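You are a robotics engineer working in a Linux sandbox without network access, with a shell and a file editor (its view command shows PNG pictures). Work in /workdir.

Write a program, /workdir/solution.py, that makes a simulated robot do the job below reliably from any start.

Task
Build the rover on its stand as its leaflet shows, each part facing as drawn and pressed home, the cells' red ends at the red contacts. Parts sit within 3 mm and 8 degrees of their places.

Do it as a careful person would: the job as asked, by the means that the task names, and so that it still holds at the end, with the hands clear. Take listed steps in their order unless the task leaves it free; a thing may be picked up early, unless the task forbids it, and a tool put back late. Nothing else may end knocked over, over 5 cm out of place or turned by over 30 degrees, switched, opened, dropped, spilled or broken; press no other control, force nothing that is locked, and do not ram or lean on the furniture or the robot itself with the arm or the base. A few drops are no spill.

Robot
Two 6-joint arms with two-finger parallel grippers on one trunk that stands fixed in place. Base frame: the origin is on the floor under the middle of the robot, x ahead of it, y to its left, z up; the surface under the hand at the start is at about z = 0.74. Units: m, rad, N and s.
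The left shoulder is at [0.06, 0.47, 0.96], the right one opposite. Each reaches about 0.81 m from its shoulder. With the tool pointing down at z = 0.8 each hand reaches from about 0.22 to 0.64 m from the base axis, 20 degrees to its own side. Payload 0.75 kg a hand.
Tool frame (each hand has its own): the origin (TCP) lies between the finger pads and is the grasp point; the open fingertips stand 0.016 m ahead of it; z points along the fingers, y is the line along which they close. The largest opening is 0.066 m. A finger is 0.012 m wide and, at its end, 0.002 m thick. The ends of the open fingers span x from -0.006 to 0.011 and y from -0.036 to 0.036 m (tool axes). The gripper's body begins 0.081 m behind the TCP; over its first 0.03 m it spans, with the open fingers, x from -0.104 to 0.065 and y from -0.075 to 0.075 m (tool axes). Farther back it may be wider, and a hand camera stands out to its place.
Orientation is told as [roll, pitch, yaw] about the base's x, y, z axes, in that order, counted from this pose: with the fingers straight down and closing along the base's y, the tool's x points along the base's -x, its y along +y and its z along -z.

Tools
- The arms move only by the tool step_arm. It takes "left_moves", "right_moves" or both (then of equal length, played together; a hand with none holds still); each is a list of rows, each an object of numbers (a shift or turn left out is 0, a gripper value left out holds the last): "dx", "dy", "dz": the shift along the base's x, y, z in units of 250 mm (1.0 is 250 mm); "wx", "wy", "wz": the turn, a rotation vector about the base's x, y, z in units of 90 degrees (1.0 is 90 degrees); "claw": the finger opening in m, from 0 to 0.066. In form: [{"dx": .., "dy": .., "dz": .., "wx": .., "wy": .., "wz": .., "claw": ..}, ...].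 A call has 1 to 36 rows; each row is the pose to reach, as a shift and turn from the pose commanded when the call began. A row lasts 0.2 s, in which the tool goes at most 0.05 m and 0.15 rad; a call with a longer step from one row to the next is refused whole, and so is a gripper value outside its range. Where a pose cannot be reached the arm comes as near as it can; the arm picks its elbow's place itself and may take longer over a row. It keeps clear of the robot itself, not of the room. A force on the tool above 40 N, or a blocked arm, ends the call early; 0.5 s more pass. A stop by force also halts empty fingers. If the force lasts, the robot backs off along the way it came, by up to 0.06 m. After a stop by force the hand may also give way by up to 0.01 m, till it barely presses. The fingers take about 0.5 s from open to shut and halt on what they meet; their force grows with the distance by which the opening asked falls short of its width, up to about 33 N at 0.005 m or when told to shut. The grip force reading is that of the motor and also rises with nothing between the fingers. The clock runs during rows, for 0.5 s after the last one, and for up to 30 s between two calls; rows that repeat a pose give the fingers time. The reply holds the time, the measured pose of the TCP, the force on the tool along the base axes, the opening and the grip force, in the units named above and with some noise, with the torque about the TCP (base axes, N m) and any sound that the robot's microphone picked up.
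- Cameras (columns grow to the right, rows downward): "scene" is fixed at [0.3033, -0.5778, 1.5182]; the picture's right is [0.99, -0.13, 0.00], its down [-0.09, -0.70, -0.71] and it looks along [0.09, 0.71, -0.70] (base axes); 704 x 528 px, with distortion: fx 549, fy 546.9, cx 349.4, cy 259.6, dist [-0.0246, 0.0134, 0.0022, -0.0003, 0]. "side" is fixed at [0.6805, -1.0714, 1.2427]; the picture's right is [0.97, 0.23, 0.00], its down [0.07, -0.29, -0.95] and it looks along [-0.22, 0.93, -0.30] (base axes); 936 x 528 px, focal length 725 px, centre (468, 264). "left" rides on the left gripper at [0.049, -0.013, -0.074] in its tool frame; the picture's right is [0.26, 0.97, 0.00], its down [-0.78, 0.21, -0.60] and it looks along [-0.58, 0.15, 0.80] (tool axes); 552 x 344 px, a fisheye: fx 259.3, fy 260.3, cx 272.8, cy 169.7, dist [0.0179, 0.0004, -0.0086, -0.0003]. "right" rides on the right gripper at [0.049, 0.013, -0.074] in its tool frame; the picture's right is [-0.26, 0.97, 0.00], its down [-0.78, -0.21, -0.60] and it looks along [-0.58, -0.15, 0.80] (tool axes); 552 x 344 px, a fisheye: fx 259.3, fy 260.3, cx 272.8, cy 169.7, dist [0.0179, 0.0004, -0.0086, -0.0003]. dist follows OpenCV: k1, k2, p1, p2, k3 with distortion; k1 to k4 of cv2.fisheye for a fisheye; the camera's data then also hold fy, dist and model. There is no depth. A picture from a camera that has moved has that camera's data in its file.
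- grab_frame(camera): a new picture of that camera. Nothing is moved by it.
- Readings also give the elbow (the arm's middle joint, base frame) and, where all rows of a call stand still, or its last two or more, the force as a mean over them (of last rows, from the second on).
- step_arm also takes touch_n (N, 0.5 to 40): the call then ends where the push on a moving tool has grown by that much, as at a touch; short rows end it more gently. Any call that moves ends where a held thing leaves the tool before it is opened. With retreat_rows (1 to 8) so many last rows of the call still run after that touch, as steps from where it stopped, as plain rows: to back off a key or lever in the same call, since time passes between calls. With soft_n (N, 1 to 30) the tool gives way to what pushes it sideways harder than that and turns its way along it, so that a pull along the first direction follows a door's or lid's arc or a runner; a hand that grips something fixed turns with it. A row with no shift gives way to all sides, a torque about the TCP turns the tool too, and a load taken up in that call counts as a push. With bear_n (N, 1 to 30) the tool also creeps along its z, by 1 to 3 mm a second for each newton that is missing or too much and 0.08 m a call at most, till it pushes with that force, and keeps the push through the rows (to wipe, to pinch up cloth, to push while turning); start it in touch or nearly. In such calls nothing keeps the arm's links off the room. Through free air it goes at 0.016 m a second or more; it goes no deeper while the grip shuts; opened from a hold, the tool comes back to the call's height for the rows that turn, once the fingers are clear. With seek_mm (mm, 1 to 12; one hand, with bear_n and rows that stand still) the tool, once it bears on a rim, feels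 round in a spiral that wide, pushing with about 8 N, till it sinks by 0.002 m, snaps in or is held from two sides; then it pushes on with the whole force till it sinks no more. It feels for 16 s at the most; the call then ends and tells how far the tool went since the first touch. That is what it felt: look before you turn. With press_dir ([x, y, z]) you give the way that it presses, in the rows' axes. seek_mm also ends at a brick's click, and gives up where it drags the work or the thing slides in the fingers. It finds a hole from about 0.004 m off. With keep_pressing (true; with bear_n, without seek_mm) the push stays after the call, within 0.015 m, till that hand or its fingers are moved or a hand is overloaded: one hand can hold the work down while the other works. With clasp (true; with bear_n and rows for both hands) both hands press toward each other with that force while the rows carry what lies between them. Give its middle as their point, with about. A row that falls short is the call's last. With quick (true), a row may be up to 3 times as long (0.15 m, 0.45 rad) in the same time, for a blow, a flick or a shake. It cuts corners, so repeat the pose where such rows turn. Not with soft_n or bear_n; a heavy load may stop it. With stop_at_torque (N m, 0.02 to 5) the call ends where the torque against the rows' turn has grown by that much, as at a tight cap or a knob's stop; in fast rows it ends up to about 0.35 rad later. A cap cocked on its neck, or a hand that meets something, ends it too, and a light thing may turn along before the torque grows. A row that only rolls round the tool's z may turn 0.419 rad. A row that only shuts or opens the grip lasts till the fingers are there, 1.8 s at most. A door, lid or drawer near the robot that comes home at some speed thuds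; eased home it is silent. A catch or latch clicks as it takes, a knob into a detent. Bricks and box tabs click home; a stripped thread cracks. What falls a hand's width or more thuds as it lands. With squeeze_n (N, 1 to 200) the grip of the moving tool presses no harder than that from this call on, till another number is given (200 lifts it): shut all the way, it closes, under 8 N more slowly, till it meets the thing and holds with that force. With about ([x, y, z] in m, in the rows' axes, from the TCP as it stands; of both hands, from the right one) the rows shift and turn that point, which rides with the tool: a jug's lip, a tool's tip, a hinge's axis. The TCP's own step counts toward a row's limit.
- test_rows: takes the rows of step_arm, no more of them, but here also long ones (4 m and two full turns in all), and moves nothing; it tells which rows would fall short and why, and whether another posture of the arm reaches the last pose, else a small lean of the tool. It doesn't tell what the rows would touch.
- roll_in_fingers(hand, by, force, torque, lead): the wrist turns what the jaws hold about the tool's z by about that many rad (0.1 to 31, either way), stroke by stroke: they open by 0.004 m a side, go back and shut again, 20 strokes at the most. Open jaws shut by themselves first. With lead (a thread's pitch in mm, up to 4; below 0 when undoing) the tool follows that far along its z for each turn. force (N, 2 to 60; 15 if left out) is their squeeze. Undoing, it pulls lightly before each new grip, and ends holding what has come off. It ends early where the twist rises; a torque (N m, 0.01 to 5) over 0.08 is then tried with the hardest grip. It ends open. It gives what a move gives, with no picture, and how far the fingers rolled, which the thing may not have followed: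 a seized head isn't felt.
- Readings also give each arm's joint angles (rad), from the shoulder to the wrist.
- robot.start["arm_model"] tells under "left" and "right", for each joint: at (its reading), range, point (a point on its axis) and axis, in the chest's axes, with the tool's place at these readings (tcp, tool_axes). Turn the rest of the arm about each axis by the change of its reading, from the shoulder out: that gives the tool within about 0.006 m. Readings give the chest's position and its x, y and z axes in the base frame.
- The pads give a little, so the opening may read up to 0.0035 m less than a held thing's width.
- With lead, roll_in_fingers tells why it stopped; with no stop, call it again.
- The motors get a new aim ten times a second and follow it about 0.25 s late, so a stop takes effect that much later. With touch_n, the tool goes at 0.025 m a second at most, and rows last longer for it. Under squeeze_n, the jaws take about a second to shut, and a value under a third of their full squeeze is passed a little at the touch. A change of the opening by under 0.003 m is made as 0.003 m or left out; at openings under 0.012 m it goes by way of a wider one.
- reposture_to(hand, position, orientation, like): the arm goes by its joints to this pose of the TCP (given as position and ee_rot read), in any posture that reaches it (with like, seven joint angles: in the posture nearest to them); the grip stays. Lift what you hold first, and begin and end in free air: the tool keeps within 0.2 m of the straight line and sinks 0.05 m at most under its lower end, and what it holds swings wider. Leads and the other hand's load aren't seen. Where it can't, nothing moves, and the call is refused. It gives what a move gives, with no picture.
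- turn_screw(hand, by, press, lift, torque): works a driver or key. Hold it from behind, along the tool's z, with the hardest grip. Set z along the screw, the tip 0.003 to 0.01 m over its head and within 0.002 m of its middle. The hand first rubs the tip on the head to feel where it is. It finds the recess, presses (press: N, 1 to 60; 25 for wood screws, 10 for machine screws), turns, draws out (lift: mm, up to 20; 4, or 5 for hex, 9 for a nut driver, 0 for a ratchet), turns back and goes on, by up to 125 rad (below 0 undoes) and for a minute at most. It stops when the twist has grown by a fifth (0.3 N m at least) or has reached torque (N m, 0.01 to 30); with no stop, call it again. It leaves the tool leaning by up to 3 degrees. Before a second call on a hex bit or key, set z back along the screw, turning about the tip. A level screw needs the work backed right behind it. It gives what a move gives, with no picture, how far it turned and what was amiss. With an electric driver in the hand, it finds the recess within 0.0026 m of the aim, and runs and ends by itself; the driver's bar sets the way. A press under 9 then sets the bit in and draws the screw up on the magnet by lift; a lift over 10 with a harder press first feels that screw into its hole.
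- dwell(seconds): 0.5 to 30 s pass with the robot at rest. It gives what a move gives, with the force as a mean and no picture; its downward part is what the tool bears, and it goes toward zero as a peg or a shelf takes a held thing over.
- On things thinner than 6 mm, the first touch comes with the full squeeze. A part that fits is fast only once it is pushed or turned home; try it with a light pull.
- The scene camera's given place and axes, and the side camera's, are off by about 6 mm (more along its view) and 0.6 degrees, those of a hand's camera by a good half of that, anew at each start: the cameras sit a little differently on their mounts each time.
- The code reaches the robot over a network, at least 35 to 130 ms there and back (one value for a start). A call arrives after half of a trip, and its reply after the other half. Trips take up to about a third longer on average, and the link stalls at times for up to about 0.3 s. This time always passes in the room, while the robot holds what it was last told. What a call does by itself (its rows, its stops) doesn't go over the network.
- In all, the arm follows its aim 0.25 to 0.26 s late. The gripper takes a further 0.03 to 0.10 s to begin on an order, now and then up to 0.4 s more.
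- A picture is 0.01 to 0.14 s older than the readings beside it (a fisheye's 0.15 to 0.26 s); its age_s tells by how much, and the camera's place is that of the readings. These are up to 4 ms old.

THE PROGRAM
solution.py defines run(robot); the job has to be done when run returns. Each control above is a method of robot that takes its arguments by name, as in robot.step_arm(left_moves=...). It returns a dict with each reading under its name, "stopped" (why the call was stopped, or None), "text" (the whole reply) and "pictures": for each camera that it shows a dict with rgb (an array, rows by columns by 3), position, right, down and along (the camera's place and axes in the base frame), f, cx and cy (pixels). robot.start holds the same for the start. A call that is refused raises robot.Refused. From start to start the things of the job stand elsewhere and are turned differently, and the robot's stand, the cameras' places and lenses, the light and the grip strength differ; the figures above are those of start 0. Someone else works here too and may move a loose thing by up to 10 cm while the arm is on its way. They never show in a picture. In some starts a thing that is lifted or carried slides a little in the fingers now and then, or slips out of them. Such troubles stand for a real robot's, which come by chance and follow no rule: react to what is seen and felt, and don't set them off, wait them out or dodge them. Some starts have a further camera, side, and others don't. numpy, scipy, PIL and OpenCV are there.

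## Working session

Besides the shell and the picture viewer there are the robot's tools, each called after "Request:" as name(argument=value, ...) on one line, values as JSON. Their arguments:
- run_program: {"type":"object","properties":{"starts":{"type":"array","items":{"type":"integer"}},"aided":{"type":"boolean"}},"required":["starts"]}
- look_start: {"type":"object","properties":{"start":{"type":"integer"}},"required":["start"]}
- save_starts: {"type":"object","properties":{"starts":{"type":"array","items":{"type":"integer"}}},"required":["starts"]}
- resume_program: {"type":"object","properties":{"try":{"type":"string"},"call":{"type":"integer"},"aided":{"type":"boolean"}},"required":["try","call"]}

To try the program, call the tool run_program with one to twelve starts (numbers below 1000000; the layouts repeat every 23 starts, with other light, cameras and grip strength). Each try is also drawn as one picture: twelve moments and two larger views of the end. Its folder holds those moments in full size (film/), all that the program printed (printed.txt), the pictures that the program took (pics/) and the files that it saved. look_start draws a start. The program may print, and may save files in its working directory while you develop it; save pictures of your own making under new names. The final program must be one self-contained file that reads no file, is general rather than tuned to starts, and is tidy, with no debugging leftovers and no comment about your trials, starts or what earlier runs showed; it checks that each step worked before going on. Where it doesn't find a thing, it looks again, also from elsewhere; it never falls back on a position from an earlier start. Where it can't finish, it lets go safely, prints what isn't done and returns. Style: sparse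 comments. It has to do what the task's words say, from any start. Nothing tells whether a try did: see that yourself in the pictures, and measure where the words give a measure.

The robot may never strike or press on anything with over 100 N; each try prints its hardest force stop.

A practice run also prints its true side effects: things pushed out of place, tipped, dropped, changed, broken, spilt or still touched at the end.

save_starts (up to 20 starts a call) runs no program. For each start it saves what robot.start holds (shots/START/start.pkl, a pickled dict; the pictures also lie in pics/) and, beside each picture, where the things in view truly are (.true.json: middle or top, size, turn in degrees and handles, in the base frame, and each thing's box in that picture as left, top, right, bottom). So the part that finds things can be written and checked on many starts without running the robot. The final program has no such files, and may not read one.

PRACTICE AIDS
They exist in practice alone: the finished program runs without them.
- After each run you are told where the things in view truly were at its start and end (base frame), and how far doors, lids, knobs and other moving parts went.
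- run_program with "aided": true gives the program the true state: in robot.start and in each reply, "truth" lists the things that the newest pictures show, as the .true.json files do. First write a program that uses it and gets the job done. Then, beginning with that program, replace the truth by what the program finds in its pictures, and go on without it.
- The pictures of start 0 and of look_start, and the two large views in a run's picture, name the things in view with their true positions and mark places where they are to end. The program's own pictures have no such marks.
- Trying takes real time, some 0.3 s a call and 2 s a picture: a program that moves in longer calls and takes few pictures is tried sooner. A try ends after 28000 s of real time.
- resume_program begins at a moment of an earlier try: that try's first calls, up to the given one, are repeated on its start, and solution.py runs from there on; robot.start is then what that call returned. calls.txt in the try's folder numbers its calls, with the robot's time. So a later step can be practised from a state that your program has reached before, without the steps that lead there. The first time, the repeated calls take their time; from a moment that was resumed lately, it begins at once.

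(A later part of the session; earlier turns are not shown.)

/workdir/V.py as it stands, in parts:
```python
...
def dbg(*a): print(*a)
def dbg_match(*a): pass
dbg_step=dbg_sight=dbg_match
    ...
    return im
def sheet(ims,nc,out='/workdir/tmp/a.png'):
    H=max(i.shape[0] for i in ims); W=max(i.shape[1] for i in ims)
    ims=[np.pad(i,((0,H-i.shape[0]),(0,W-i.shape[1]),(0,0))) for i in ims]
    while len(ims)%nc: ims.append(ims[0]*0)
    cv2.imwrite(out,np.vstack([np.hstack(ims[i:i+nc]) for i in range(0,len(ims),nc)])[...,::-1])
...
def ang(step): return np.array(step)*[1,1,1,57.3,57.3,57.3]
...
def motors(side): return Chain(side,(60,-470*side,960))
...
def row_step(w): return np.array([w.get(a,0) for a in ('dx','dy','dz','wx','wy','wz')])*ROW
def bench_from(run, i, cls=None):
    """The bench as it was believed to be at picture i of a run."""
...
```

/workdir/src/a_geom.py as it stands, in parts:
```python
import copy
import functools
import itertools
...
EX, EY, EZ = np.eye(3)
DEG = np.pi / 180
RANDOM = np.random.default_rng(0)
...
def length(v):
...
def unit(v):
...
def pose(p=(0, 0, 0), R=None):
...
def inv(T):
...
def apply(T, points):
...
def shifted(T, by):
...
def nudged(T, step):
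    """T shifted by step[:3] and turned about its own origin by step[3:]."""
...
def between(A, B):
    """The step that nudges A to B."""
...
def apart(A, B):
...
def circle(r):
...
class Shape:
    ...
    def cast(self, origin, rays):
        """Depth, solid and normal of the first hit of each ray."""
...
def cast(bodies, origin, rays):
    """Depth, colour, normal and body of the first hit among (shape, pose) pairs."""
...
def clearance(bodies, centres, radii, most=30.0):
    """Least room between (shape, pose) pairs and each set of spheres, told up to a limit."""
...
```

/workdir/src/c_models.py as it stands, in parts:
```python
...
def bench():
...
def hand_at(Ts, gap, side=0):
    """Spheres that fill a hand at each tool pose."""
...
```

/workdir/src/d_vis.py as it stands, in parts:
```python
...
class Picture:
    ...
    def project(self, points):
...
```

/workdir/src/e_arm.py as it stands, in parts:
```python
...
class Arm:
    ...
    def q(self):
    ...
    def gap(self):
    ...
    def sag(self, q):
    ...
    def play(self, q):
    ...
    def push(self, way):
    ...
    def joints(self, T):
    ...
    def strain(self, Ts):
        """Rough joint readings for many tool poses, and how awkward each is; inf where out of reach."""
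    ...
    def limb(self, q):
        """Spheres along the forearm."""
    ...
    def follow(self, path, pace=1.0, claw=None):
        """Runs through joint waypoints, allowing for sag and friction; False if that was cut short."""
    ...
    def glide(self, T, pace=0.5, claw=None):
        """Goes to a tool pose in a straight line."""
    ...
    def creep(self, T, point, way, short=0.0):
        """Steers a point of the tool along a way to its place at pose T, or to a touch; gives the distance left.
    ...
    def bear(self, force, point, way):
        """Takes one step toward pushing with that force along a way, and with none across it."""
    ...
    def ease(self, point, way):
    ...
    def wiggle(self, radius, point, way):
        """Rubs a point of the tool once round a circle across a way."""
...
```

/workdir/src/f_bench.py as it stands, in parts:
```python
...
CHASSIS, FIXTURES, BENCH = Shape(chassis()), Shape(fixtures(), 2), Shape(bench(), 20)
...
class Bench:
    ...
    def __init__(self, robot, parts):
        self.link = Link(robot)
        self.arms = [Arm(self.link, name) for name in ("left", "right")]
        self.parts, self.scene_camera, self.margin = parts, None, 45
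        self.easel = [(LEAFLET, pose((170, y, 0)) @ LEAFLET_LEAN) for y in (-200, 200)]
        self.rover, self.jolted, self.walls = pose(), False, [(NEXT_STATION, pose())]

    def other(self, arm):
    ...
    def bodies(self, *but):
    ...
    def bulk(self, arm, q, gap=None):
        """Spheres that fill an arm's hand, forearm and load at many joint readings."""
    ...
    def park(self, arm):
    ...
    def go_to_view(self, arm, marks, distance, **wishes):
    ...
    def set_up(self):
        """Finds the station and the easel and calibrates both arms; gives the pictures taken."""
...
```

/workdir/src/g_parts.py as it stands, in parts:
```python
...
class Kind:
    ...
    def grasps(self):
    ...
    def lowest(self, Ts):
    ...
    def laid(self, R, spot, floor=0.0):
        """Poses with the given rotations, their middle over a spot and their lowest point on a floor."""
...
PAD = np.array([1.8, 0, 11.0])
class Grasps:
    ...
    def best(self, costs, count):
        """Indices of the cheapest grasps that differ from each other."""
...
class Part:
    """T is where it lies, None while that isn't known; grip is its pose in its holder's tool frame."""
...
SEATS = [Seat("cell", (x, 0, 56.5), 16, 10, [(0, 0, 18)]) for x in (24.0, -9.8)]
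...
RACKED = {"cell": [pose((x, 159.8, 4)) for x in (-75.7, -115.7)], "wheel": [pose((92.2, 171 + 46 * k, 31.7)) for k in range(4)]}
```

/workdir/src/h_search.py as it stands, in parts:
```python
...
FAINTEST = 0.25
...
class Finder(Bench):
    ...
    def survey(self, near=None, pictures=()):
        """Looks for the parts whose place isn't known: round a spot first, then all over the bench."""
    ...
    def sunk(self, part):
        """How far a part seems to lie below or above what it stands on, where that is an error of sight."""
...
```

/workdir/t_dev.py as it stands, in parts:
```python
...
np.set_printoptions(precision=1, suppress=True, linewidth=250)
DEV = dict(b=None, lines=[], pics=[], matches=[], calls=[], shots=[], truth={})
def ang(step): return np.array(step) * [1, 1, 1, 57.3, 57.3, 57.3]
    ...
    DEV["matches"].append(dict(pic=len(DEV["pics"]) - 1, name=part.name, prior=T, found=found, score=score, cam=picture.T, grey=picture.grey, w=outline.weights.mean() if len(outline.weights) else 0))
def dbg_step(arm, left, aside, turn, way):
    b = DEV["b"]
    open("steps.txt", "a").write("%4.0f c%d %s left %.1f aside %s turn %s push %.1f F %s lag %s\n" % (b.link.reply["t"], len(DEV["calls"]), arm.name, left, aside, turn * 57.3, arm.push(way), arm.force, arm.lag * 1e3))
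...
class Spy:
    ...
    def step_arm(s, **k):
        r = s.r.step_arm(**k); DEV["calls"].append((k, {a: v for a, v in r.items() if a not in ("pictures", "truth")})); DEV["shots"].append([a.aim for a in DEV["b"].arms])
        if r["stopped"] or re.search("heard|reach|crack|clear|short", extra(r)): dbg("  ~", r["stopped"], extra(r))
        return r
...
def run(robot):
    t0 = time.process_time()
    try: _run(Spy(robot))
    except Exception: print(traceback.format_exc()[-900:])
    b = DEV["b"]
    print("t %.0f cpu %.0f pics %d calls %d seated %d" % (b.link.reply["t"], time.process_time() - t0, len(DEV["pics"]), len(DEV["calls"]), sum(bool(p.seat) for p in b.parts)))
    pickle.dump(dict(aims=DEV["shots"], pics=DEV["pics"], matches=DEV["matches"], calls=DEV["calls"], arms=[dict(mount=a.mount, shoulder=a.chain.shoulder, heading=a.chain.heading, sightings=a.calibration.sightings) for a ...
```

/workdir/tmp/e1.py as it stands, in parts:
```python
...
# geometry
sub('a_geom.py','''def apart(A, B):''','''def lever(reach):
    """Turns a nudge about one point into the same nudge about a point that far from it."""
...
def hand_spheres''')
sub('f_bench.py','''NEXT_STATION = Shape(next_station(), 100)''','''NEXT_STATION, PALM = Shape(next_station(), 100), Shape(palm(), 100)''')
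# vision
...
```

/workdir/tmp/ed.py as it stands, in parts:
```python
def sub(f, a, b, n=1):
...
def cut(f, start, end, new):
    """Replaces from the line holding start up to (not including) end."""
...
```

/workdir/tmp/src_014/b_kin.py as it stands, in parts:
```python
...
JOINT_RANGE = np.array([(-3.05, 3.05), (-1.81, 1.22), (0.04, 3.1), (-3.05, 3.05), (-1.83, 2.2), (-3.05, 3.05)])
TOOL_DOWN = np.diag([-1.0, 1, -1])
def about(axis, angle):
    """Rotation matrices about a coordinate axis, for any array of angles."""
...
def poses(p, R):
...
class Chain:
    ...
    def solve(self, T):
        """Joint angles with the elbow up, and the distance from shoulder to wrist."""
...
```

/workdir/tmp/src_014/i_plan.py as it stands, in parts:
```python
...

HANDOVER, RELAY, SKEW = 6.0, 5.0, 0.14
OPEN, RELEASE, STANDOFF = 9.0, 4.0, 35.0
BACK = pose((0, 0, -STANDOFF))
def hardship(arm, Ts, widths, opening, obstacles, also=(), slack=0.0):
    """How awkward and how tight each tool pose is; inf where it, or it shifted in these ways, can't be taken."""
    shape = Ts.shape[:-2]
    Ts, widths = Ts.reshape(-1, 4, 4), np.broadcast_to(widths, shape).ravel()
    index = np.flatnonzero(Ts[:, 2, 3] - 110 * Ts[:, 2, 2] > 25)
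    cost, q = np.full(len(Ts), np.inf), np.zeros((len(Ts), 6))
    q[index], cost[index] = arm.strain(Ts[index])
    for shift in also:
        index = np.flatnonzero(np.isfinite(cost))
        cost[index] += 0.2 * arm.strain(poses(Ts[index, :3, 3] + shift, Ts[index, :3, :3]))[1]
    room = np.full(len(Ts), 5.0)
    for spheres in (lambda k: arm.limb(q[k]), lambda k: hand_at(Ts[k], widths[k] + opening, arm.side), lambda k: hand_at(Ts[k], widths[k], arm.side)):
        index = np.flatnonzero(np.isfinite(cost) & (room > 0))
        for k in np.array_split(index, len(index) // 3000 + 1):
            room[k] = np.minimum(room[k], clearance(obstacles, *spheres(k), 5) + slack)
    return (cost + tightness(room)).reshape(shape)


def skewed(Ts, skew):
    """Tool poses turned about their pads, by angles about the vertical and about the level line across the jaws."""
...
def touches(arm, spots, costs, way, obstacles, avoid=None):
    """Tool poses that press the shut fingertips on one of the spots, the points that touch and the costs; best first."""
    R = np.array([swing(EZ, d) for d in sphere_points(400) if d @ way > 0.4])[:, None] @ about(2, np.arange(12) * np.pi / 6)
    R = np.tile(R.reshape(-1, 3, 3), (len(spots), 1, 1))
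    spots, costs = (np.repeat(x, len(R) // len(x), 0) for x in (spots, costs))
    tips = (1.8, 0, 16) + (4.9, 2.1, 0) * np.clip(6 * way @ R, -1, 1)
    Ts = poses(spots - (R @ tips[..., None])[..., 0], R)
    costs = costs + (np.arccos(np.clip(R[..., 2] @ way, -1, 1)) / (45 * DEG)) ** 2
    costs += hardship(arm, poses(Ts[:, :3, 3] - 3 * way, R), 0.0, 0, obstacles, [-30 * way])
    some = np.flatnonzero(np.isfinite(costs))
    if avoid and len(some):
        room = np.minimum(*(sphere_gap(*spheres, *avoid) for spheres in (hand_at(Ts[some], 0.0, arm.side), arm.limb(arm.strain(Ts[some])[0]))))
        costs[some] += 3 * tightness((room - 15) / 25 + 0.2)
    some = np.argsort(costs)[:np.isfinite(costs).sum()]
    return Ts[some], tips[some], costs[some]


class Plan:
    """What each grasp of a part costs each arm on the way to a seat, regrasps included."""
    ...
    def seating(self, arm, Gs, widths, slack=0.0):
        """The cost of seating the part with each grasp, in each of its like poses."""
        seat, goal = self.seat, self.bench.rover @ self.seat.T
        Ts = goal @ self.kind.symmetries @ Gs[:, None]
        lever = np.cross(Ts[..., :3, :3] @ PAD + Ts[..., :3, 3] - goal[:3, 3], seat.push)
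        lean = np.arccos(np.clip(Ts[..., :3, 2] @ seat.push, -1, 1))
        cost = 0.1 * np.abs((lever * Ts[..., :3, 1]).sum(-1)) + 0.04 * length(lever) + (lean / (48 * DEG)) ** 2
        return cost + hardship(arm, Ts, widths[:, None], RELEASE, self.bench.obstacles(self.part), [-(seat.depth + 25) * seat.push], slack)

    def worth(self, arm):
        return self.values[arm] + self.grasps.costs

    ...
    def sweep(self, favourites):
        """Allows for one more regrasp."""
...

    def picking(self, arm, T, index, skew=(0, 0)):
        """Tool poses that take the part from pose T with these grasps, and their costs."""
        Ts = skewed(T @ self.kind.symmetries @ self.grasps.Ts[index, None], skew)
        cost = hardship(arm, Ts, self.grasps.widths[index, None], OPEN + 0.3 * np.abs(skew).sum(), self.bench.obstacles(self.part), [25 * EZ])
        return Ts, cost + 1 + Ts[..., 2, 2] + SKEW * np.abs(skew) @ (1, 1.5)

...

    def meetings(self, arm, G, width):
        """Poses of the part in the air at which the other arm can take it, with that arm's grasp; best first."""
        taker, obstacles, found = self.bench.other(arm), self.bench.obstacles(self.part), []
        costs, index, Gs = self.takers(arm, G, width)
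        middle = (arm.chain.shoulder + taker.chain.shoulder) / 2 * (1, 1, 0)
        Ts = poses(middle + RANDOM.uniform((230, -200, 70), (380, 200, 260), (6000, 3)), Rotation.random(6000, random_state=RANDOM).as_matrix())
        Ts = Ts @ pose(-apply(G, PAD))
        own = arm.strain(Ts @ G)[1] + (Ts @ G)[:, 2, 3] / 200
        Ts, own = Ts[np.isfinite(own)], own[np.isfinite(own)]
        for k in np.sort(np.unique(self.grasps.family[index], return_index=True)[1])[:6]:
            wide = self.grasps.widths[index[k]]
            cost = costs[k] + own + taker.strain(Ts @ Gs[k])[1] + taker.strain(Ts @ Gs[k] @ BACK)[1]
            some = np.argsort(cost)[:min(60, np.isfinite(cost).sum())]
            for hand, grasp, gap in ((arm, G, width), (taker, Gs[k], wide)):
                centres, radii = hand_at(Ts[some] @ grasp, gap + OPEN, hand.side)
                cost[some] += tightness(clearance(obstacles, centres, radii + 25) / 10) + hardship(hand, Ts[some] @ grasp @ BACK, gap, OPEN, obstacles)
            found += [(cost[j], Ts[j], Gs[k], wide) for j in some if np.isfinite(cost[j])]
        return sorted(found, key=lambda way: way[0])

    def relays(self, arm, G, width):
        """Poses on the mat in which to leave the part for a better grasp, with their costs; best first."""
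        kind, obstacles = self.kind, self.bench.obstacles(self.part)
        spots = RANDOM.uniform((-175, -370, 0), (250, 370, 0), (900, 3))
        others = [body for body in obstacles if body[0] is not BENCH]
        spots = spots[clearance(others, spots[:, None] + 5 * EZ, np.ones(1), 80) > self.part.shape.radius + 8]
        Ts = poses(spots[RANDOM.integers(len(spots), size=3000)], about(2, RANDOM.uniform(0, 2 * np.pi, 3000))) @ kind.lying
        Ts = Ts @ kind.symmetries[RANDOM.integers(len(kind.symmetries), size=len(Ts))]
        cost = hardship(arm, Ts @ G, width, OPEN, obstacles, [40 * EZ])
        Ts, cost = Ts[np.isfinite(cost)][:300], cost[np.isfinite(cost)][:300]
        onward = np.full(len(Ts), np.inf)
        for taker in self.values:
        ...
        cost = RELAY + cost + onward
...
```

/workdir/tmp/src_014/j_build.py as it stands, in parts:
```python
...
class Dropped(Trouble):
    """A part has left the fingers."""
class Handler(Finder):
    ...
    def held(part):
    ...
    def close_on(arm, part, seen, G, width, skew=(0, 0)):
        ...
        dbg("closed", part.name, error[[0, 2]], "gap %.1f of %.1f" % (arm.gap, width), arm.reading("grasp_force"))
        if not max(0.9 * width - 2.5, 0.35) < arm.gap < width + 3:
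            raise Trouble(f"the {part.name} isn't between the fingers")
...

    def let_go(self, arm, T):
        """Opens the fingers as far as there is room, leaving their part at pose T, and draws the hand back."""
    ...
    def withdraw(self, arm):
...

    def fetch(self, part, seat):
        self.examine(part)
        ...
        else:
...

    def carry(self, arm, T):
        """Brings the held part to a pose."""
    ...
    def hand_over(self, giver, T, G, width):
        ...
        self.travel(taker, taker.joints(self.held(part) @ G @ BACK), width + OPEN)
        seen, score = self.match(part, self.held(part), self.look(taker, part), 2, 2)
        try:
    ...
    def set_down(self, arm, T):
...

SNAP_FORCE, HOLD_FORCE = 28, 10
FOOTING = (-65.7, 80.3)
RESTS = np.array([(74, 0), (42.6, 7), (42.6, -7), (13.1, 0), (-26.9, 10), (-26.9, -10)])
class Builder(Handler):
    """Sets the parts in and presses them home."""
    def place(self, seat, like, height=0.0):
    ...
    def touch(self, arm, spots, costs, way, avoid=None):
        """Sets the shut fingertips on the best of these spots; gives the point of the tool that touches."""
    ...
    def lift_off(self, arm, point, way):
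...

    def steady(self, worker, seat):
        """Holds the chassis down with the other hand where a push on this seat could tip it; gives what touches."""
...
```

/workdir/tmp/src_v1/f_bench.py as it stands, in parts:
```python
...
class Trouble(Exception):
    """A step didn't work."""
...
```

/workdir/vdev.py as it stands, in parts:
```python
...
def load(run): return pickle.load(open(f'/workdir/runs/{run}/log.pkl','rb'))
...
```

```bash
cd /workdir; cat > tmp/e2.py <<'E'
import sys; sys.path.insert(0,'/workdir/tmp')
from ed import *
sub('a_geom.py','import copy\n','import contextlib\nimport copy\n')
sub('f_bench.py','self.parts, self.scene_camera, self.margin = parts, None, 45','self.parts, self.scene_camera, self.margin, self.leeway = parts, None, 45, 0.0')
sub('i_plan.py','''    room = np.full(len(Ts), 5.0)
''','''    for T in arm.shunned:
        cost += 3 * np.exp(-(length(Ts[:, :3, 3] - T[:3, 3]) / 25) ** 2 - 2 * ((Ts[:, :3, :3] - T[:3, :3]) ** 2).sum((1, 2)))
    room = np.full(len(Ts), 5.0)
''')
sub('i_plan.py','''    for spheres in (lambda k: arm.limb(q[k]), lambda k: hand_at(Ts[k], widths[k] + opening, arm.side), lambda k: hand_at(Ts[k], widths[k], arm.side)):
        index = np.flatnonzero(np.isfinite(cost) & (room > 0))
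        for k in np.array_split(index, len(index) // 3000 + 1):
            room[k] = np.minimum(room[k], clearance(obstacles, *spheres(k), 5) + slack)
''','''    for extra in (None, *{opening, 0}):
        index = np.flatnonzero(np.isfinite(cost) & (room > 0))
        for k in np.array_split(index, len(index) // 3000 + 1):
            spheres = arm.limb(q[k]) if extra is None else hand_at(Ts[k], widths[k] + extra, arm.side)
            room[k] = np.minimum(room[k], clearance(obstacles, *spheres, 5) + slack)
''')
sub('i_plan.py','0.0, 0, obstacles, [-30 * way])','0.0, 0, obstacles, [-30 * way, 25 * way])')
cut('i_plan.py','        lever = np.cross(Ts[..., :3, :3] @ PAD','    def worth(','''        reach = Ts[..., :3, :3] @ PAD + Ts[..., :3, 3] - apply(goal, self.kind.tip)
        moment, lean = np.cross(reach, seat.push), np.arccos(np.clip(Ts[..., :3, 2] @ seat.push, -1, 1))
        cost = (0.1 * np.abs((moment * Ts[..., :3, 1]).sum(-1)) + 0.04 * length(moment) + (lean / (48 * DEG)) ** 2
                + 0.03 * np.maximum(np.abs(reach @ seat.push) - 30, 0))
        shifts = [-(seat.depth + 25) * seat.push, (10 - 15 * seat.push[2]) * seat.push]
        return cost + hardship(arm, Ts, widths[:, None], RELEASE, self.bench.obstacles(self.part), shifts, slack + self.bench.leeway / 2)

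''')
cut('i_plan.py','    def picking(','    def meetings(','''    def reaching(self, arm, Ts, widths, opening):
        """What it costs to bring the open fingers from the standoff to each tool pose."""
        obstacles, widths = self.bench.obstacles(self.part), np.broadcast_to(widths, Ts.shape[:-2])
        cost = hardship(arm, Ts, widths, opening, obstacles, [25 * EZ], self.bench.leeway)
        for share in (1, 0.4):
            ok = np.isfinite(cost)
            cost[ok] += 0.2 * hardship(arm, Ts[ok] @ pose(share * BACK[:3, 3]), widths[ok] + opening, 0, obstacles, (), self.bench.leeway)
        return cost

    def picking(self, arm, T, index, skew=(0, 0)):
        """What it costs to take the part from pose T with these grasps, in each of its like poses."""
        Ts = skewed(T @ self.kind.symmetries @ self.grasps.Ts[index, None], skew)
        cost = self.reaching(arm, Ts, self.grasps.widths[index, None], OPEN + 0.3 * np.abs(skew).sum())
        return cost + 1 + Ts[..., 2, 2] + SKEW * np.abs(skew) @ (1, 1.5)

    def hidden(self, arm, T):
        """The share of the part that the hand's camera can't see from the standoff of a tool pose."""
        eye = (T @ BACK @ arm.mount)[:3, 3]
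        sight = apply(self.part.T, self.kind.skin) - eye
        return np.mean(cast(self.bench.bodies(self.part), eye, unit(sight))[0] < length(sight) - 3)

    def picks(self):
        """The ways to pick the part up, best first: cost, arm, grasp, its width and its skew."""
        everything, found = np.arange(len(self.grasps.Ts)), []
        for skews in SKEWS:
            if min((cost.min() for *_, cost in found), default=np.inf) > 3:
                found += [(arm, skew, self.picking(arm, self.part.T, everything, skew)) for arm in self.values for skew in skews]
        favourites = {arm: np.min([cost.min(1) for other, _, cost in found if other is arm], 0) + self.grasps.costs for arm in self.values}
        least = min(favourites[arm].min() for arm in self.values) + min(self.worth(arm).min() for arm in self.values)
        while self.sweeps < 3 and min((favourites[arm] + self.values[arm]).min() for arm in self.values) > least + RELAY * (self.sweeps + 1) + 3 * self.sweeps:
            self.sweep(favourites)
        ways = []
        for arm, skew, cost in found:
            # A grasp with no known way onward still gets the part out to where it can be laid down.
            total = cost + np.minimum(self.worth(arm), self.grasps.costs + DETOUR)[:, None]
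            for k in self.grasps.best(total.min(1), 12):
                for like in np.argsort(total[k])[:np.isfinite(total[k]).sum()][:7:3]:
                    ways.append((total[k, like], arm, self.kind.symmetries[like] @ self.grasps.Ts[k], self.grasps.widths[k], skew))
        ways = [(cost + 8 * self.hidden(arm, skewed(self.part.T @ G, skew)) ** 2, arm, G, width, skew)
                for cost, arm, G, width, skew in sorted(ways, key=lambda way: way[0])[:60]]
        return sorted(ways, key=lambda way: way[0])

''')
sub('i_plan.py','''HANDOVER, RELAY, SKEW = 6.0, 5.0, 0.14
''','''HANDOVER, RELAY, DETOUR, SKEW = 6.0, 5.0, 25.0, 0.14
SKEWS = [(0, 0)], [(15, 0), (-15, 0), (0, 12), (0, -12)], [(a, b) for a in (-24, 0, 24) for b in (-18, 0, 18) if a or b]
''')
cut('i_plan.py','    def relays(',None,'''    def lay_downs(self, arm, G, width, flat=True):
        """Costs of leaving the part on a free spot of the mat, on its safe side or on any, and these poses."""
        kind, others = self.kind, [body for body in self.bench.obstacles(self.part) if body[0] is not BENCH]
        spots = RANDOM.uniform((-165, -360, 0), (250, 360, 0), (900, 3))
        spots = spots[clearance(others, spots[:, None] + 5 * EZ, np.ones(1), 80) > self.part.shape.radius + 8]
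        spots = spots[RANDOM.integers(len(spots), size=3000)]
        if flat:
            Ts = poses(spots, about(2, RANDOM.uniform(0, 2 * np.pi, len(spots)))) @ kind.lying
            Ts = Ts @ kind.symmetries[RANDOM.integers(len(kind.symmetries), size=len(Ts))]
        else:
            Ts = kind.laid(Rotation.random(len(spots), random_state=RANDOM).as_matrix(), spots)
        cost = self.reaching(arm, Ts @ G, width, OPEN) + np.maximum(np.abs(spots[:, :2] - (20, 0)) - (140, 290), 0).sum(1) / 30
        cost += (not flat) * (Ts[:, 2, :3] @ kind.centre + Ts[:, 2, 3]) / 3
        return cost[np.isfinite(cost)][:300], Ts[np.isfinite(cost)][:300]

    def relays(self, arm, G, width):
        """Poses on the mat in which to leave the part for a better grasp, with their costs; best first."""
        cost, Ts = self.lay_downs(arm, G, width)
        onward = np.full(len(Ts), np.inf)
        for taker in self.values:
            index = self.grasps.best(self.worth(taker) + self.grasps.laying, 12)
            tools = Ts[:, None, None] @ self.kind.symmetries @ self.grasps.Ts[index, None]
            rough = taker.strain(tools)[1] + 2 * (1 + tools[..., 2, 2]) + np.where(tools[..., 2, 2] < -0.6, 0, np.inf)
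            rough = (rough.min(2) + self.worth(taker)[index]).min(1, initial=np.inf)
            for j in np.argsort(cost + rough)[:min(12, np.isfinite(rough).sum())]:
                onward[j] = min(onward[j], (self.picking(taker, Ts[j], index).min(1) + self.worth(taker)[index]).min())
        cost = RELAY + cost + onward
        return [(cost[j], Ts[j]) for j in np.argsort(cost)[:np.isfinite(cost).sum()]]
''')

# handling
sub('j_build.py','max(0.9 * width - 2.5, 0.35)','max(0.9 * width - 2.5, 0.15)')
cut('j_build.py','    def fetch(','    def carry(','''    def fetch(self, part, seat, lift):
        """Picks a part up from where it was just examined."""
        seen, part.T = part.T, shifted(part.T, -self.sunk(part) * EZ)
        for cost, arm, G, width, skew in Plan(self, part, seat).picks()[:10]:
            self.park(self.other(arm))
            T, opening = skewed(part.T @ G, skew), width + OPEN + 0.3 * np.abs(skew).sum()
            route = self.route(arm, arm.joints(T @ BACK), opening)
            dbg("pick", part.name, arm.name, "cost %.1f" % cost, skew, width, G[:3, 2], apply(G, PAD), "sunk %.1f" % (seen - part.T)[2, 3], "" if route else "NO ROUTE")
            if route:
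                break
        else:
            raise Trouble(f"the {part.name} can't be reached")
        try:
            if not arm.follow(route, claw=opening):
                raise Trouble("the arm was stopped on its way")
            seen, score = self.match(part, seen, [self.look(arm, part)], (2, 2, 1), (2, 2, 4))
            if score < FAINTEST:
                raise Trouble(f"the {part.name} isn't where it was seen")
            part.grip = self.close_on(arm, part, seen, G, width, skew)
        except Trouble:
            arm.shunned.append(T)
            arm.grip(opening)
            self.withdraw(arm)
            raise
        arm.load, part.holder, part.width, part.likeness = part, arm, width, score
        arm.glide(shifted(arm.tool, lift), 0.2)
        try:
            self.check_grip(arm)
        except Dropped:
            arm.shunned.append(T)
            raise

    def check_grip(self, arm, witness=None):
        """Looks at how the part sits in the fingers, with the other hand's camera too if that is the witness."""
        part = arm.load
        pictures = [self.look(hand, part) for hand in (witness, arm) if hand]
        pictures, tool = [p for p in pictures[:-1] if p.sighted] + pictures[-1:], arm.tool
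        alone, T = len(pictures) == 1, tool @ part.grip
        seen, score = self.match(part, T, pictures, (2, 0.5, 1.5) if alone else 2.5, (2, 6, 2) if alone else (3, 6, 3), tool[:3, :3])
        if score < 0.6 * part.likeness or not alone:
            wider = self.match(part, T, pictures, (6, 1.5, 6), (6, 25, 6), tool[:3, :3])
            seen, score = wider if wider[1] > score + 0.1 else (seen, score)
        dbg("grip" if alone else "watch", part.name, "%.2f" % score, "gap %.1f" % arm.gap, ang(between(part.grip @ pose(part.kind.tip), inv(tool) @ seen @ pose(part.kind.tip))), "BLIND" * bool(witness and alone))
        if arm.gap < 0.6 and (part.width > 3 or score < FAINTEST):
            part.T, self.jolted = T, True
            arm.load = part.holder = None
            raise Dropped(f"the {part.name} has slipped out")
        if score > 0.1:
            part.grip, part.likeness = inv(tool) @ seen, score if alone else part.likeness

''')
sub('j_build.py','self.held(part), self.look(taker, part), 2, 2)','self.held(part), [self.look(taker, part)], 2, 2)')
cut('j_build.py','    def steady(',None,'''    def swept(self, arm, seat):
        """Spheres that fill the room which an arm takes as it works at a seat."""
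        tools = [shifted(arm.tool, k * seat.push) for k in (-20, 0, seat.depth + 12)]
        centres, radii = self.bulk(arm, np.array([arm.joints(T) for T in tools]))
        return centres.reshape(-1, 3), np.tile(radii, len(tools))

    @contextlib.contextmanager
    def steadied(self, worker, seat):
        """Holds the chassis down with the other hand where a push on this seat could tip it."""
        arm, x, tip = self.other(worker), (self.rover @ seat.T)[0, 3], None
        if not FOOTING[0] < x < FOOTING[1] - 5:
            spots = apply(self.rover, np.c_[RESTS, np.full(len(RESTS), 200)])
            spots[:, 2] -= [cast(self.bodies(), spot + (0, 2, 0), -EZ[None])[0][0] for spot in spots]
            reach = np.maximum(spots[:, 0] - FOOTING[0] if x < 0 else FOOTING[1] - spots[:, 0], 1)
            try:
                tip = self.touch(arm, spots, (130 / reach) ** 2, -EZ, self.swept(worker, seat))
            except Trouble:
                dbg("no hold")
                if x < FOOTING[0] - 5:
                    raise
        try:
            for _ in range(5):
                if tip is not None and arm.push(-EZ) < HOLD_FORCE - 1:
                    arm.bear(HOLD_FORCE + 1, tip, -EZ)
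            yield
        finally:
            if tip is not None:
                self.lift_off(arm, tip, -EZ)

    def watch(self, arm, seat, eyes):
        """Looks at the held part from a second side too, another one than the last of these eyes."""
        part, helper = arm.load, self.other(arm)
        marks = apply(self.held(part), np.vstack([part.skin[:6], [part.kind.tip] * 3]))
        with contextlib.suppress(Trouble):
            self.go_to_view(helper, marks, 130 + part.shape.radius / 2, elevation=35, but=[part],
                            unlike=[(arm.tool @ arm.mount)[:3, 3]] + eyes[-1:], avoid=self.swept(arm, seat))
            eyes.append((helper.tool @ helper.mount)[:3, 3])
            dbg("  eyes", length(eyes[-1] - marks.mean(0)), np.degrees(np.arccos(unit(eyes[-1] - marks.mean(0)) @ unit((arm.tool @ arm.mount)[:3, 3] - marks.mean(0)))))
        self.check_grip(arm, helper)

    def line_up(self, arm, seat, like, eyes):
        """Holds the part just off its socket."""
        part = arm.load
        for again in (False, True, True):
            if not arm.glide(self.place(seat, like, seat.depth + 10) @ inv(part.grip), 0.2):
                raise Trouble("the arm was stopped on its way")
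            grip = part.grip
            if again:
                self.check_grip(arm, self.other(arm))
            else:
                self.watch(arm, seat, eyes)
            if (np.array(part.kind.gap(grip, part.grip)) < (2.5, 2.5 * DEG)).all():
                return

    def drive(self, arm, seat, like):
        """Feels for the socket and, once the part stands in it, presses it in."""
        part, snaps = arm.load, self.link.snaps
        point, T = apply(part.grip, part.kind.tip), self.place(seat, like) @ inv(part.grip)
        for radius in (1.5, 3.0, 0):
            left = arm.creep(T, point, seat.push, seat.depth)
            dbg("  feel", apply(arm.tool, point) - apply(T, point), "push %.1f" % arm.push(seat.push), arm.force)
            if left < seat.inside or self.link.snaps > snaps:
                return self.press(arm, point, seat.push, left, snaps)
            if radius:
                arm.wiggle(radius, point, seat.push)
        arm.ease(point, seat.push)

    def press(self, arm, point, way, travel, snaps):
        """Pushes ever harder until a part has snapped home since that count, then eases off."""
        begin, full, self.jolted = apply(arm.tool, point), 0, True
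        for _ in range(20):
            moved = apply(arm.tool, point) - begin
            dbg("  press", moved, "push %.1f" % arm.push(way), arm.force, self.link.snaps - snaps)
            full += arm.push(way) > SNAP_FORCE - 2
            if self.link.snaps > snaps or full > 2 or length(np.cross(moved, way)) > 5 or moved @ way > travel + 3 + 0.2 * arm.push(way):
                break
            arm.bear(SNAP_FORCE, point, way)
        arm.ease(point, way)
        dbg("  eased", apply(arm.tool, point) - begin, "push %.1f" % arm.push(way), arm.force)

    def perched(self, part, seat, T):
        """Whether a part at pose T stands in its socket."""
        goal = self.place(seat, pose())
        error = apply(T, part.kind.tip) - apply(goal, part.kind.tip)
        return (part.kind.gap(T, goal)[1] < 8 * DEG and length(np.cross(error, seat.push)) < 2.2
                and -3 < -error @ seat.push < seat.inside + 0.5)

    def settle(self, part, seat):
        part.seat, part.T = seat, self.place(seat, pose())

    def insert(self, arm, seat, like):
        """Sets the held part in its socket and lets go once it has snapped home or stands there safely."""
        part, snaps, eyes = arm.load, self.link.snaps, []
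        self.carry(arm, self.place(seat, like, seat.depth + 25))
        for attempt in range(3):
            self.line_up(arm, seat, like, eyes)
            dbg("peck", part.name, attempt)
            try:
                with self.steadied(arm, seat):
                    self.drive(arm, seat, like)
            except Trouble as trouble:
                dbg("!", trouble)
                arm.ease(PAD, seat.push)
            if self.link.snaps == snaps:
                self.watch(arm, seat, eyes)
                dbg("unsnapped", part.name, ang(between(self.place(seat, like) @ pose(part.kind.tip), self.held(part) @ pose(part.kind.tip))))
            if self.link.snaps > snaps or self.perched(part, seat, self.held(part)):
                self.let_go(arm, self.held(part))
                if self.link.snaps > snaps:
                    self.settle(part, seat)
                self.look(arm)
                dbg_after(self, arm, part, seat, like)
                return
            arm.glide(shifted(arm.tool, -(seat.depth + 5) * seat.push), 0.1)
        arm.shunned.append(self.place(seat, like) @ inv(part.grip))
        raise Trouble(f"the {part.name} doesn't go in")

    def press_home(self, part, seat):
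        """Presses a part that stands in its socket home with the fingertips."""
        goal, snaps = self.place(seat, pose()), self.link.snaps
        height = (apply(goal, part.kind.tip) - apply(part.T, part.kind.tip)) @ seat.push
        spots, costs = apply(goal, seat.tops) - height * seat.push, np.zeros(len(seat.tops))
        arm = min(self.arms, key=lambda arm: touches(arm, spots, costs, seat.push, self.obstacles())[2].min(initial=99))
        self.park(self.other(arm))
        part.pressed += 1
        tip = self.touch(arm, spots, costs, seat.push)
        arm.shunned.append(arm.tool)
        try:
            with self.steadied(arm, seat):
                self.press(arm, tip, seat.push, max(height, 0) + 1, snaps)
        finally:
            self.lift_off(arm, tip, seat.push)
            if self.link.snaps > snaps:
                self.settle(part, seat)
        self.look(arm)
        dbg("pressed home", part.name, bool(part.seat), "%.1f" % height)

    def take(self, part, seat):
        """Picks a loose part up, or presses it home if it stands in its socket."""
        self.examine(part)
        if not self.perched(part, seat, part.T):
            return self.fetch(part, seat, 30 * EZ)
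        shift, turn = part.kind.gap(part.T, self.place(seat, pose()))
        dbg("perched", part.name, "%.1f %.1f" % (shift, turn / DEG), part.pressed)
        if part.pressed < 2:
            self.press_home(part, seat)
        elif shift < 2 and turn < 4 * DEG:
            self.settle(part, seat)
        else:
            self.fetch(part, seat, -(seat.depth + 12) * seat.push)

    def forward(self, part, seat):
        """Seats a held part, or has it grasped anew where that is the better way."""
        arm, G, plan = part.holder, inv(part.grip), Plan(self, part, seat)
        direct, part.pressed = plan.seating(arm, G[None], np.array([part.width]), 1.5)[0], 0
        ways = [(direct.min(), self.insert, (seat, part.kind.symmetries[direct.argmin()]))]
        if direct.min() > RELAY:
            for _ in range(3):
                ways += [(cost, self.hand_over, rest) for cost, *rest in plan.meetings(arm, G, part.width)[:1]]
                ways += [(cost, self.set_down, rest) for cost, *rest in plan.relays(arm, G, part.width)[:1]]
                if min(way[0] for way in ways) < np.inf:
                    break
                plan.sweep({arm: plan.grasps.costs for arm in self.arms})
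        cost, action, arguments = min(ways, key=lambda way: way[0])
        dbg("next", part.name, arm.name, [(way[1].__name__, round(float(way[0]), 1)) for way in ways])
        self.park(self.other(arm))
        if np.isfinite(cost):
            action(arm, *arguments)
        else:
            self.put_aside(arm, plan)

    def put_aside(self, arm, plan):
        for flat in (True, False):
            costs, Ts = plan.lay_downs(arm, inv(arm.load.grip), arm.load.width, flat)
            if len(costs):
                return self.set_down(arm, Ts[costs.argmin()])
        raise Trouble(f"no place to leave the {arm.load.name}")

    def fill(self, seat):
        """Brings a part to a seat, with a little less room to spare after each setback."""
        self.leeway, shaken, reason = 0.0, False, "it doesn't go in"
        for arm in self.arms:
            arm.shunned = []
        for _ in range(STEPS):
            spare = [part for part in self.parts if part.name == seat.name and not part.seat]
            part = min(spare, key=lambda part: -1 if part.holder else np.inf if part.T is None else length(part.middle - seat.T[:3, 3]))
            if part.T is None:
                self.survey()
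                if all(part.T is None for part in spare):
                    raise Trouble(f"no {seat.name} is in sight")
                continue
            try:
                if shaken and part.holder:
                    self.check_grip(part.holder)
                shaken = False
                (self.forward if part.holder else self.take)(part, seat)
            except (Missing, Dropped) as trouble:
                dbg("!!", trouble)
                near, part.T, reason = part.middle, None, trouble
                self.survey(near)
            except Trouble as trouble:
                dbg("!!", trouble)
                self.leeway, shaken, reason = min(self.leeway + 0.5, 2), True, trouble
            if part.seat:
                return
        raise Trouble(reason)

    def finish(self):
        """Lays down whatever is still held and takes the hands away."""
        for arm in sorted(self.arms, key=lambda arm: bool(arm.load)):
            with contextlib.suppress(Trouble):
                if arm.load:
                    self.put_aside(arm, Plan(self, arm.load, next(seat for seat in SEATS if seat.name == arm.load.name)))
            with contextlib.suppress(Trouble):
                self.park(arm)


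def run(robot):
    builder = Builder(robot, [Part(seat.name) for seat in SEATS])
    try:
        builder.survey(pictures=builder.set_up())
        for seat in SEATS:
            builder.fill(seat)
    except Trouble as trouble:
        print(f"Not finished: {trouble}. Not in place:", ", ".join(part.name for part in builder.parts if not part.seat))
    builder.finish()
''')
sub('j_build.py','SNAP_FORCE, HOLD_FORCE = 28, 10','SNAP_FORCE, HOLD_FORCE, STEPS = 28, 10, 18')

s=open('/workdir/t_dev.py').read()
i=s.index('def dbg_match'); j=s.index('def dbg_step')
s=s[:i]+'''def dbg_match(part, T, found, pictures, outlines, score):
    ims = []
    for picture, outline in zip(pictures, outlines):
        X = apply(found, part.shape.middle); c = picture.project(X)[0]; r = 1.25 * part.shape.radius * picture.focal[0] / length(X - picture.T[:3, 3]) + 12; k = 260 / (2 * r)
        M = np.array([[k, 0, 130 - k * c[0]], [0, k, 130 - k * c[1]]]); im = cv2.warpAffine((255 * (picture.rgb / 255.) ** .65).astype(np.uint8), M, (260, 260), flags=cv2.INTER_CUBIC)
        for uv, a in list(zip(outline.pixels @ M[:, :2].T + M[:, 2], outline.weights)): cv2.circle(im, tuple((uv * 16).astype(int)), 10, (0, 255, 0) if a > .4 else (255, 0, 255), -1, cv2.LINE_AA, 4)
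        text = "p%d %s %.2f w%.2f" % (len(DEV["pics"]) - 1, part.name, score, outline.weights.mean() if len(outline.weights) else 0)
        cv2.putText(im, text, (3, 14), 0, .42, (0, 0, 0), 3); cv2.putText(im, text, (3, 14), 0, .42, (255, 255, 0), 1); ims.append(im)
    os.makedirs("m", exist_ok=True); cv2.imwrite("m/%03d_%03d.jpg" % (len(DEV["pics"]) - 1, len(DEV["matches"])), np.hstack(ims)[..., ::-1])
    DEV["matches"].append(dict(pic=len(DEV["pics"]) - 1, name=part.name, prior=T, found=found, score=score, cam=[p.T for p in pictures], grey=[p.grey for p in pictures], w=[o.weights.mean() if len(o.weights) else 0 for o in outlines]))
def dbg_after(b, arm, part, seat, like):
    pictures = [p for p in (b.look(hand, part) for hand in b.arms) if p.sighted]
    if pictures:
        seen, score = b.match(part, part.T, pictures, 2, 3); goal = b.place(seat, pose())
        dbg("after", part.name, bool(part.seat), len(pictures), "%.2f" % score, apply(seen, part.kind.tip) - apply(goal, part.kind.tip), "%.1f" % (part.kind.gap(seen, goal)[1] / DEG), "w", np.array(DEV["matches"][-1]["w"]) * 10)
class TimeUp(Exception): pass
_fill = Builder.fill
def _go_on(self, seat):
    try: _fill(self, seat)
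    except Trouble as trouble:
        dbg("GAVE UP", seat.name, trouble); DEV["failed"].append(seat.name); self.finish()
        spare = [p for p in self.parts if p.name == seat.name and not p.seat]
        part = min(spare, key=lambda p: -1 if p.holder else np.inf if p.T is None else length(p.middle - seat.T[:3, 3])); part.seat = "abandoned"
        if part.holder: part.holder.grip(66); part.holder.load = part.holder = None; part.T = None
        if part.T is None: part.T = pose((0, 0, -500))
        if seat.name == "computer": raise
Builder.fill = _go_on
'''+s[j:]
s=s.replace('truth={})','truth={}, failed=[])').replace('''        if r["stopped"] or''','''        if r["t"] > 2700: raise TimeUp()
        if r["stopped"] or''').replace('''seated %d" % (b.link.reply["t"], time.process_time() - t0, len(DEV["pics"]), len(DEV["calls"]), sum(bool(p.seat) for p in b.parts)))''','''seated %d" % (b.link.reply["t"], time.process_time() - t0, len(DEV["pics"]), len(DEV["calls"]), sum(isinstance(p.seat, Seat) for p in b.parts)), DEV["failed"])''')
open('/workdir/t_dev.py','w').write(s)
E
python tmp/e2.py && python build.py t_dev.py
cat > tmp/dry.py <<'E'
exec(open('/workdir/V.py').read())
np.set_printoptions(precision=1)
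QUIET=('  feel','  press','  eased','grip','watch','closed','peck','slid','after','steady')
B=None
def dbg(*a):
    if not str(a[0]).startswith(QUIET): print('%4.0f'%(B.link.reply['t'] if B else 0),*a)
def dbg_after(*a): pass
class Kin:
    """Rows are followed exactly; the world is an oracle."""
    def __init__(s,b): s.b=b; s.cmd={a.name:a.motors.forward(a.aim) for a in b.arms}; s.r=dict(b.link.reply); s.r['t']=0; s.snap=False; s.want=None
    def step_arm(s,**k):
        r=s.r=dict(s.r); r['stopped']=None; r['text']='heard: snap'*s.snap; s.snap=False
        for a in s.b.arms:
            h=a.name
            if h+'_moves' in k:
                rows=k[h+'_moves']; assert len(rows)<=36; T0=P=s.cmd[h]; r['t']+=.6+.2*len(rows)
                for w in rows:
                    T=nudged(T0,row_step(w)); d=apart(P,T); assert d[0]<50 and d[1]<.15,d; P=T
                s.cmd[h]=T; qa=a.motors.solve(T)[0]; q=a.q; goal=qa+a.sag(qa+a.sag(qa)); pl=.8*a.play(goal); q=np.clip(q,goal-pl,goal+pl); T=a.motors.forward(q)
                if (qa>JOINT_RANGE[:,1]).any() or (qa<JOINT_RANGE[:,0]).any(): print('LIMIT',h,qa)
                r[h+'_position']=T[:3,3]/1000; r[h+'_ee_rot']=Rotation.from_matrix(T[:3,:3]@TOOL_DOWN).as_euler('xyz'); r[h+'_ft_force']=np.zeros(3)
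                if 'claw' in rows[-1]: r[h+'_finger_gap']=rows[-1]['claw'] or (s.want or 0)/1000
        return r
class Seen: sighted=True
class Dry(Builder):
    def look(s,arm,*but): s.jolted=False; return Seen
    def examine(s,part): pass
    @staticmethod
    def match(part,T,*a): return T,1.0
    def close_on(s,arm,part,seen,G,width,skew=(0,0)):
        s.link.robot.want=width-.8; g=Builder.close_on(arm,part,seen,G,width,skew); s.link.robot.want=None; return g
    def press(s,arm,*a): s.link.robot.snap=True; arm.grip(None)
def bench_at(run,i=18):
    L,b=bench_from(run,i,Dry)
    for a in b.arms: b.link.reply[a.name+'_ft_force']=a.idle=np.zeros(3)
    b.link.robot=Kin(b); b.link.reply=b.link.robot.r; return b
if __name__=='__main__':
    B=bench_at(sys.argv[1],int(sys.argv[2]) if len(sys.argv)>2 else 18); t=time.time()
    for seat in SEATS:
        if not any(p.seat is seat for p in B.parts):
            try: B.fill(seat)
            except Trouble as e: print('GAVE UP',e); B.finish()
    print('cpu',time.time()-t,'t',B.link.reply['t'])
E
OMP_NUM_THREADS=1 python tmp/dry.py 014_start20 2>&1 | cut -c1-140
```

```text
2516 lines
   0 pick cell left cost 6.6 (0, 0) 18.0 [ 0. -0. -1.] [ 0.  -4.  12.6] sunk 0.4 
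  12 next cell left [('insert', inf), ('set_down', 5.8)]
  27 pick cell right cost 0.5 (0, 0) 18.0 [-0.5  0.  -0.9] [-0.  0.  9.] sunk -1.4 
  46 next cell right [('insert', 0.0)]
  66   eyes 235.59436949955705 58.29100046486248
  85 pick cell right cost 1.5 (0, 0) 18.0 [ 0.  0. -1.] [-0.  -0.  12.6] sunk 0.4 
  98 next cell right [('insert', 0.1)]
 106   eyes 235.6965768656964 58.31873994675407
 127 pick fuse right cost 17.9 (0, 0) 19.0 [-1.  0.  0.] [ 3.6 -0.  13.5] sunk 0.0 
 145 next fuse right [('insert', inf), ('hand_over', 18.0), ('set_down', 16.3)]
 166 pick fuse left cost 10.8 (0, 0) 20.0 [-1.  0.  0.] [ 3.6 -0.  10. ] sunk -1.5 
 184 next fuse left [('insert', inf), ('hand_over', 8.6)]
 223 next fuse right [('insert', 0.4)]
 240 pick lamp right cost 0.3 (0, 0) 14.0 [-0.  0. -1.] [ 0.   0.  15.2] sunk 0.3 
 253 next lamp right [('insert', 0.0)]
 268 pick lamp right cost 0.7 (0, 0) 14.0 [ 0.2 -0.2 -1. ] [ 0. -0. 17.] sunk -0.2 
 282 next lamp right [('insert', 0.1)]
 291   eyes 217.9996753201811 89.55229953450262
 307 pick computer left cost 7.4 (0, 0) 30.4 [-0.  0. -1.] [35.5  0.   9.1] sunk 0.5 
 326 next computer left [('insert', inf), ('set_down', 8.2)]
 345 pick computer right cost 2.1 (0, 0) 16.8 [ 0. -0. -1.] [35.5  0.   9.1] sunk -1.5 
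 359 next computer right [('insert', 1.4)]
 376   eyes 194.28029552969699 67.34731782409872
 391 pick heat sink right cost 10.7 (0, 0) 20.0 [-0.  0.  1.] [0. 0. 8.] sunk -0.4 
 406 next heat sink right [('insert', inf), ('hand_over', 11.3)]
 433 next heat sink left [('insert', 2.7)]
 445   eyes 173.29794411942555 88.85583463598068
 454 !! the motor board can't be reached
 454 !! the motor board can't be reached
 454 !! the motor board can't be reached
 454 !! the motor board can't be reached
 454 !! the motor board can't be reached
 454 !! the motor board can't be reached
 454 !! the motor board can't be reached
 454 !! the motor board can't be reached
 454 !! the motor board can't be reached
 454 !! the motor board can't be reached
 454 !! the motor board can't be reached
 454 !! the motor board can't be reached
 454 !! the motor board can't be reached
 454 !! the motor board can't be reached
 454 !! the motor board can't be reached
 454 !! the motor board can't be reached
 454 !! the motor board can't be reached
 454 !! the motor board can't be reached
GAVE UP the motor board can't be reached
 461 !! the scanner can't be reached
 461 !! the scanner can't be reached
 461 !! the scanner can't be reached
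 461 pick scanner right cost 8.1 (0, 0) 42.0 [ 0.1  0.2 -1. ] [-0.5 -0.8 34.5] sunk 0.0 
 476 next scanner right [('insert', 0.4)]
 488   eyes 228.93553847661244 86.85555958790505
 496 touch left [-26.9  10.   83.1] [ 0.9 -0.3 -0.4] cost 4.6
 530 pick bumper right cost 2.8 (0, 12) 12.0 [ 0.  0. -1.] [ 0.  0. 14.] sunk -0.7 
 545 next bumper right [('insert', 0.1)]
 557   eyes 249.67081334745544 79.03085144269299
 564 touch left [42.6  7.  98.1] [ 0.1 -0.9 -0.5] cost 5.0
 593 pick range sensor right cost 11.4 (0, 0) 45.0 [-0.9  0.   0.5] [ 0.   0.  21.5] sunk 1.1 
 607 next range sensor right [('insert', inf), ('hand_over', 12.0)]
 634 next range sensor left [('insert', 2.4)]
 646   eyes 180.31320965846385 61.55829492219234
 650 touch right [ 74.    0.  101.5] [-0.1  0.4 -0.9] cost 1.9
 680 pick mast right cost 2.8 (0, 0) 34.0 [-0.5  0.  -0.9] [-2.  0. 83.] sunk 1.3 
 697 next mast right [('insert', 2.3)]
 714   eyes 197.1782630720341 58.54526212965742
 731 pick wheel left cost 7.4 (0, 0) 20.0 [ 0.5  0.  -0.9] [-10.5   0.   18.2] sunk -0.3 
 744 next wheel left [('insert', inf), ('hand_over', 7.6)]
 783 next wheel right [('insert', 0.4)]
 797   eyes 229.89934987951366 121.5740950401694
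 814 pick wheel left cost 6.7 (0, 0) 55.4 [ 0.  -0.7 -0.7] [0. 0. 0.] sunk -0.3 
 827 next wheel left [('insert', inf), ('hand_over', 7.4), ('set_down', 5.7)]
 846 pick wheel right cost 0.6 (0, 0) 55.4 [-0.1 -0.9 -0.5] [0. 0. 0.] sunk -1.2 
 863 next wheel right [('insert', 0.4)]
 877   eyes 230.6098285927469 88.19746274258947
 893 pick wheel left cost 1.2 (0, 0) 55.4 [ 0.  -0.7 -0.7] [0. 0. 0.] sunk -0.3 
 908 next wheel left [('insert', 1.0)]
 916   eyes 231.73916728962703 54.46845222300367
 932 pick wheel left cost 1.0 (0, 0) 55.4 [ 0.  -0.9 -0.5] [0. 0. 0.] sunk -0.3 
 949 next wheel left [('insert', 0.4)]
 957   eyes 232.09986360982037 91.93757196648858
cpu 46.61951160430908 t 970.6000000000004
```

```bash
cd /workdir; cat > tmp/q2.py <<'E'
exec(open('/workdir/tmp/dry.py').read().split("if __name__")[0])
B=b=bench_at('014_start20')
for p in b.parts:
    if p.name not in RACKED: print(p.name,p.middle,'up',p.T[2,:3],'low %.1f sunk %.1f'%(p.kind.lowest(p.T),b.sunk(p)))
print([a.chain.shoulder for a in b.arms])
for name in ('motor board','scanner'):
  p=[p for p in b.parts if p.name==name][0]; p.T=shifted(p.T,-b.sunk(p)*EZ); g=p.kind.grasps
  Ts=(p.T@p.kind.symmetries@g.Ts[:,None]); W=np.broadcast_to(g.widths[:,None],Ts.shape[:2]).ravel(); Ts=Ts.reshape(-1,4,4)
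  for a in b.arms:
    s=np.isfinite(a.strain(Ts)[1]); 
    print(name,a.name,len(Ts),'strain ok',s.sum(),[(getattr(sh,'radius').round(),int(np.isfinite(hardship(a,Ts[s],W[s],9,[(sh,T)])).sum())) for sh,T in b.obstacles(p) if np.isfinite(hardship(a,Ts[s],W[s],9,[(sh,T)])).sum()<np.isfinite(hardship(a,Ts[s],W[s],9,[])).sum()], np.isfinite(hardship(a,Ts[s],W[s],9,b.obstacles(p))).sum())
E
OMP_NUM_THREADS=1 python tmp/q2.py; grep -E "(pick|!!).*(motor|scanner)" runs/014_start20/dbg.txt | cut -c1-140 | head -5
```

```text
fuse [-159.5  -92.2    3.3] up [1.  0.1 0.1] low 0.0 sunk 0.0
lamp [ 231.2 -283.9   11.8] up [-0.  0.  1.] low -0.2 sunk -0.2
lamp [-183.2 -133.8   12.3] up [-0.  0.  1.] low 0.2 sunk 0.3
computer [-31.8 354.9   9.4] up [-0.  0.  1.] low 0.5 sunk 0.5
heat sink [ 44.8 -99.7   7.6] up [ 0. -0. -1.] low -0.8 sunk -0.4
motor board [254.   98.8  29.7] up [ 0.1  0.4 -0.9] low 13.6 sunk 0.0
scanner [ 276.9 -159.7   19. ] up [0.4 0.5 0.8] low 1.0 sunk -0.6
bumper [126.2 -70.7   9.3] up [ 0. -0.  1.] low -0.9 sunk -0.7
range sensor [  30.8 -288.8    9.2] up [1. 0. 0.] low 1.0 sunk 1.1
mast [ -60.1 -118.2   10.2] up [1.  0.  0.1] low 0.8 sunk 1.3
[array([-406.9,  563.2,  219.9]), array([-405.4, -376.8,  219.9])]
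motor board left 2074 strain ok 0 [] 0
motor board right 2074 strain ok 0 [] 0
scanner left 24576 strain ok 0 [] 0
scanner right 24576 strain ok 2208 [(np.float64(361.0), 1980), (np.float64(910.0), 1460), (np.float64(261.0), 0), (np.float64(234.0), 1752), (np.float64(13.0), 2108), (np.float64(51.0), 2046)] 0
1553 c1035 p161 !! the motor board isn't where it was seen
1574 c1045 p166 pick motor board left total 8.7 value 7.6 sweeps 1 (0, 0) 2.4 [-1.   0.3  0. ] [ 8.2 -0.3  8.7]
1594 c1059 p167 !! the motor board isn't between the fingers
1600 c1063 p169 pick motor board left total 8.7 value 7.6 sweeps 1 (0, 0) 2.4 [-1.   0.3  0. ] [ 8.2 -0.3  8.7]
1620 c1077 p170 !! the motor board isn't between the fingers
```

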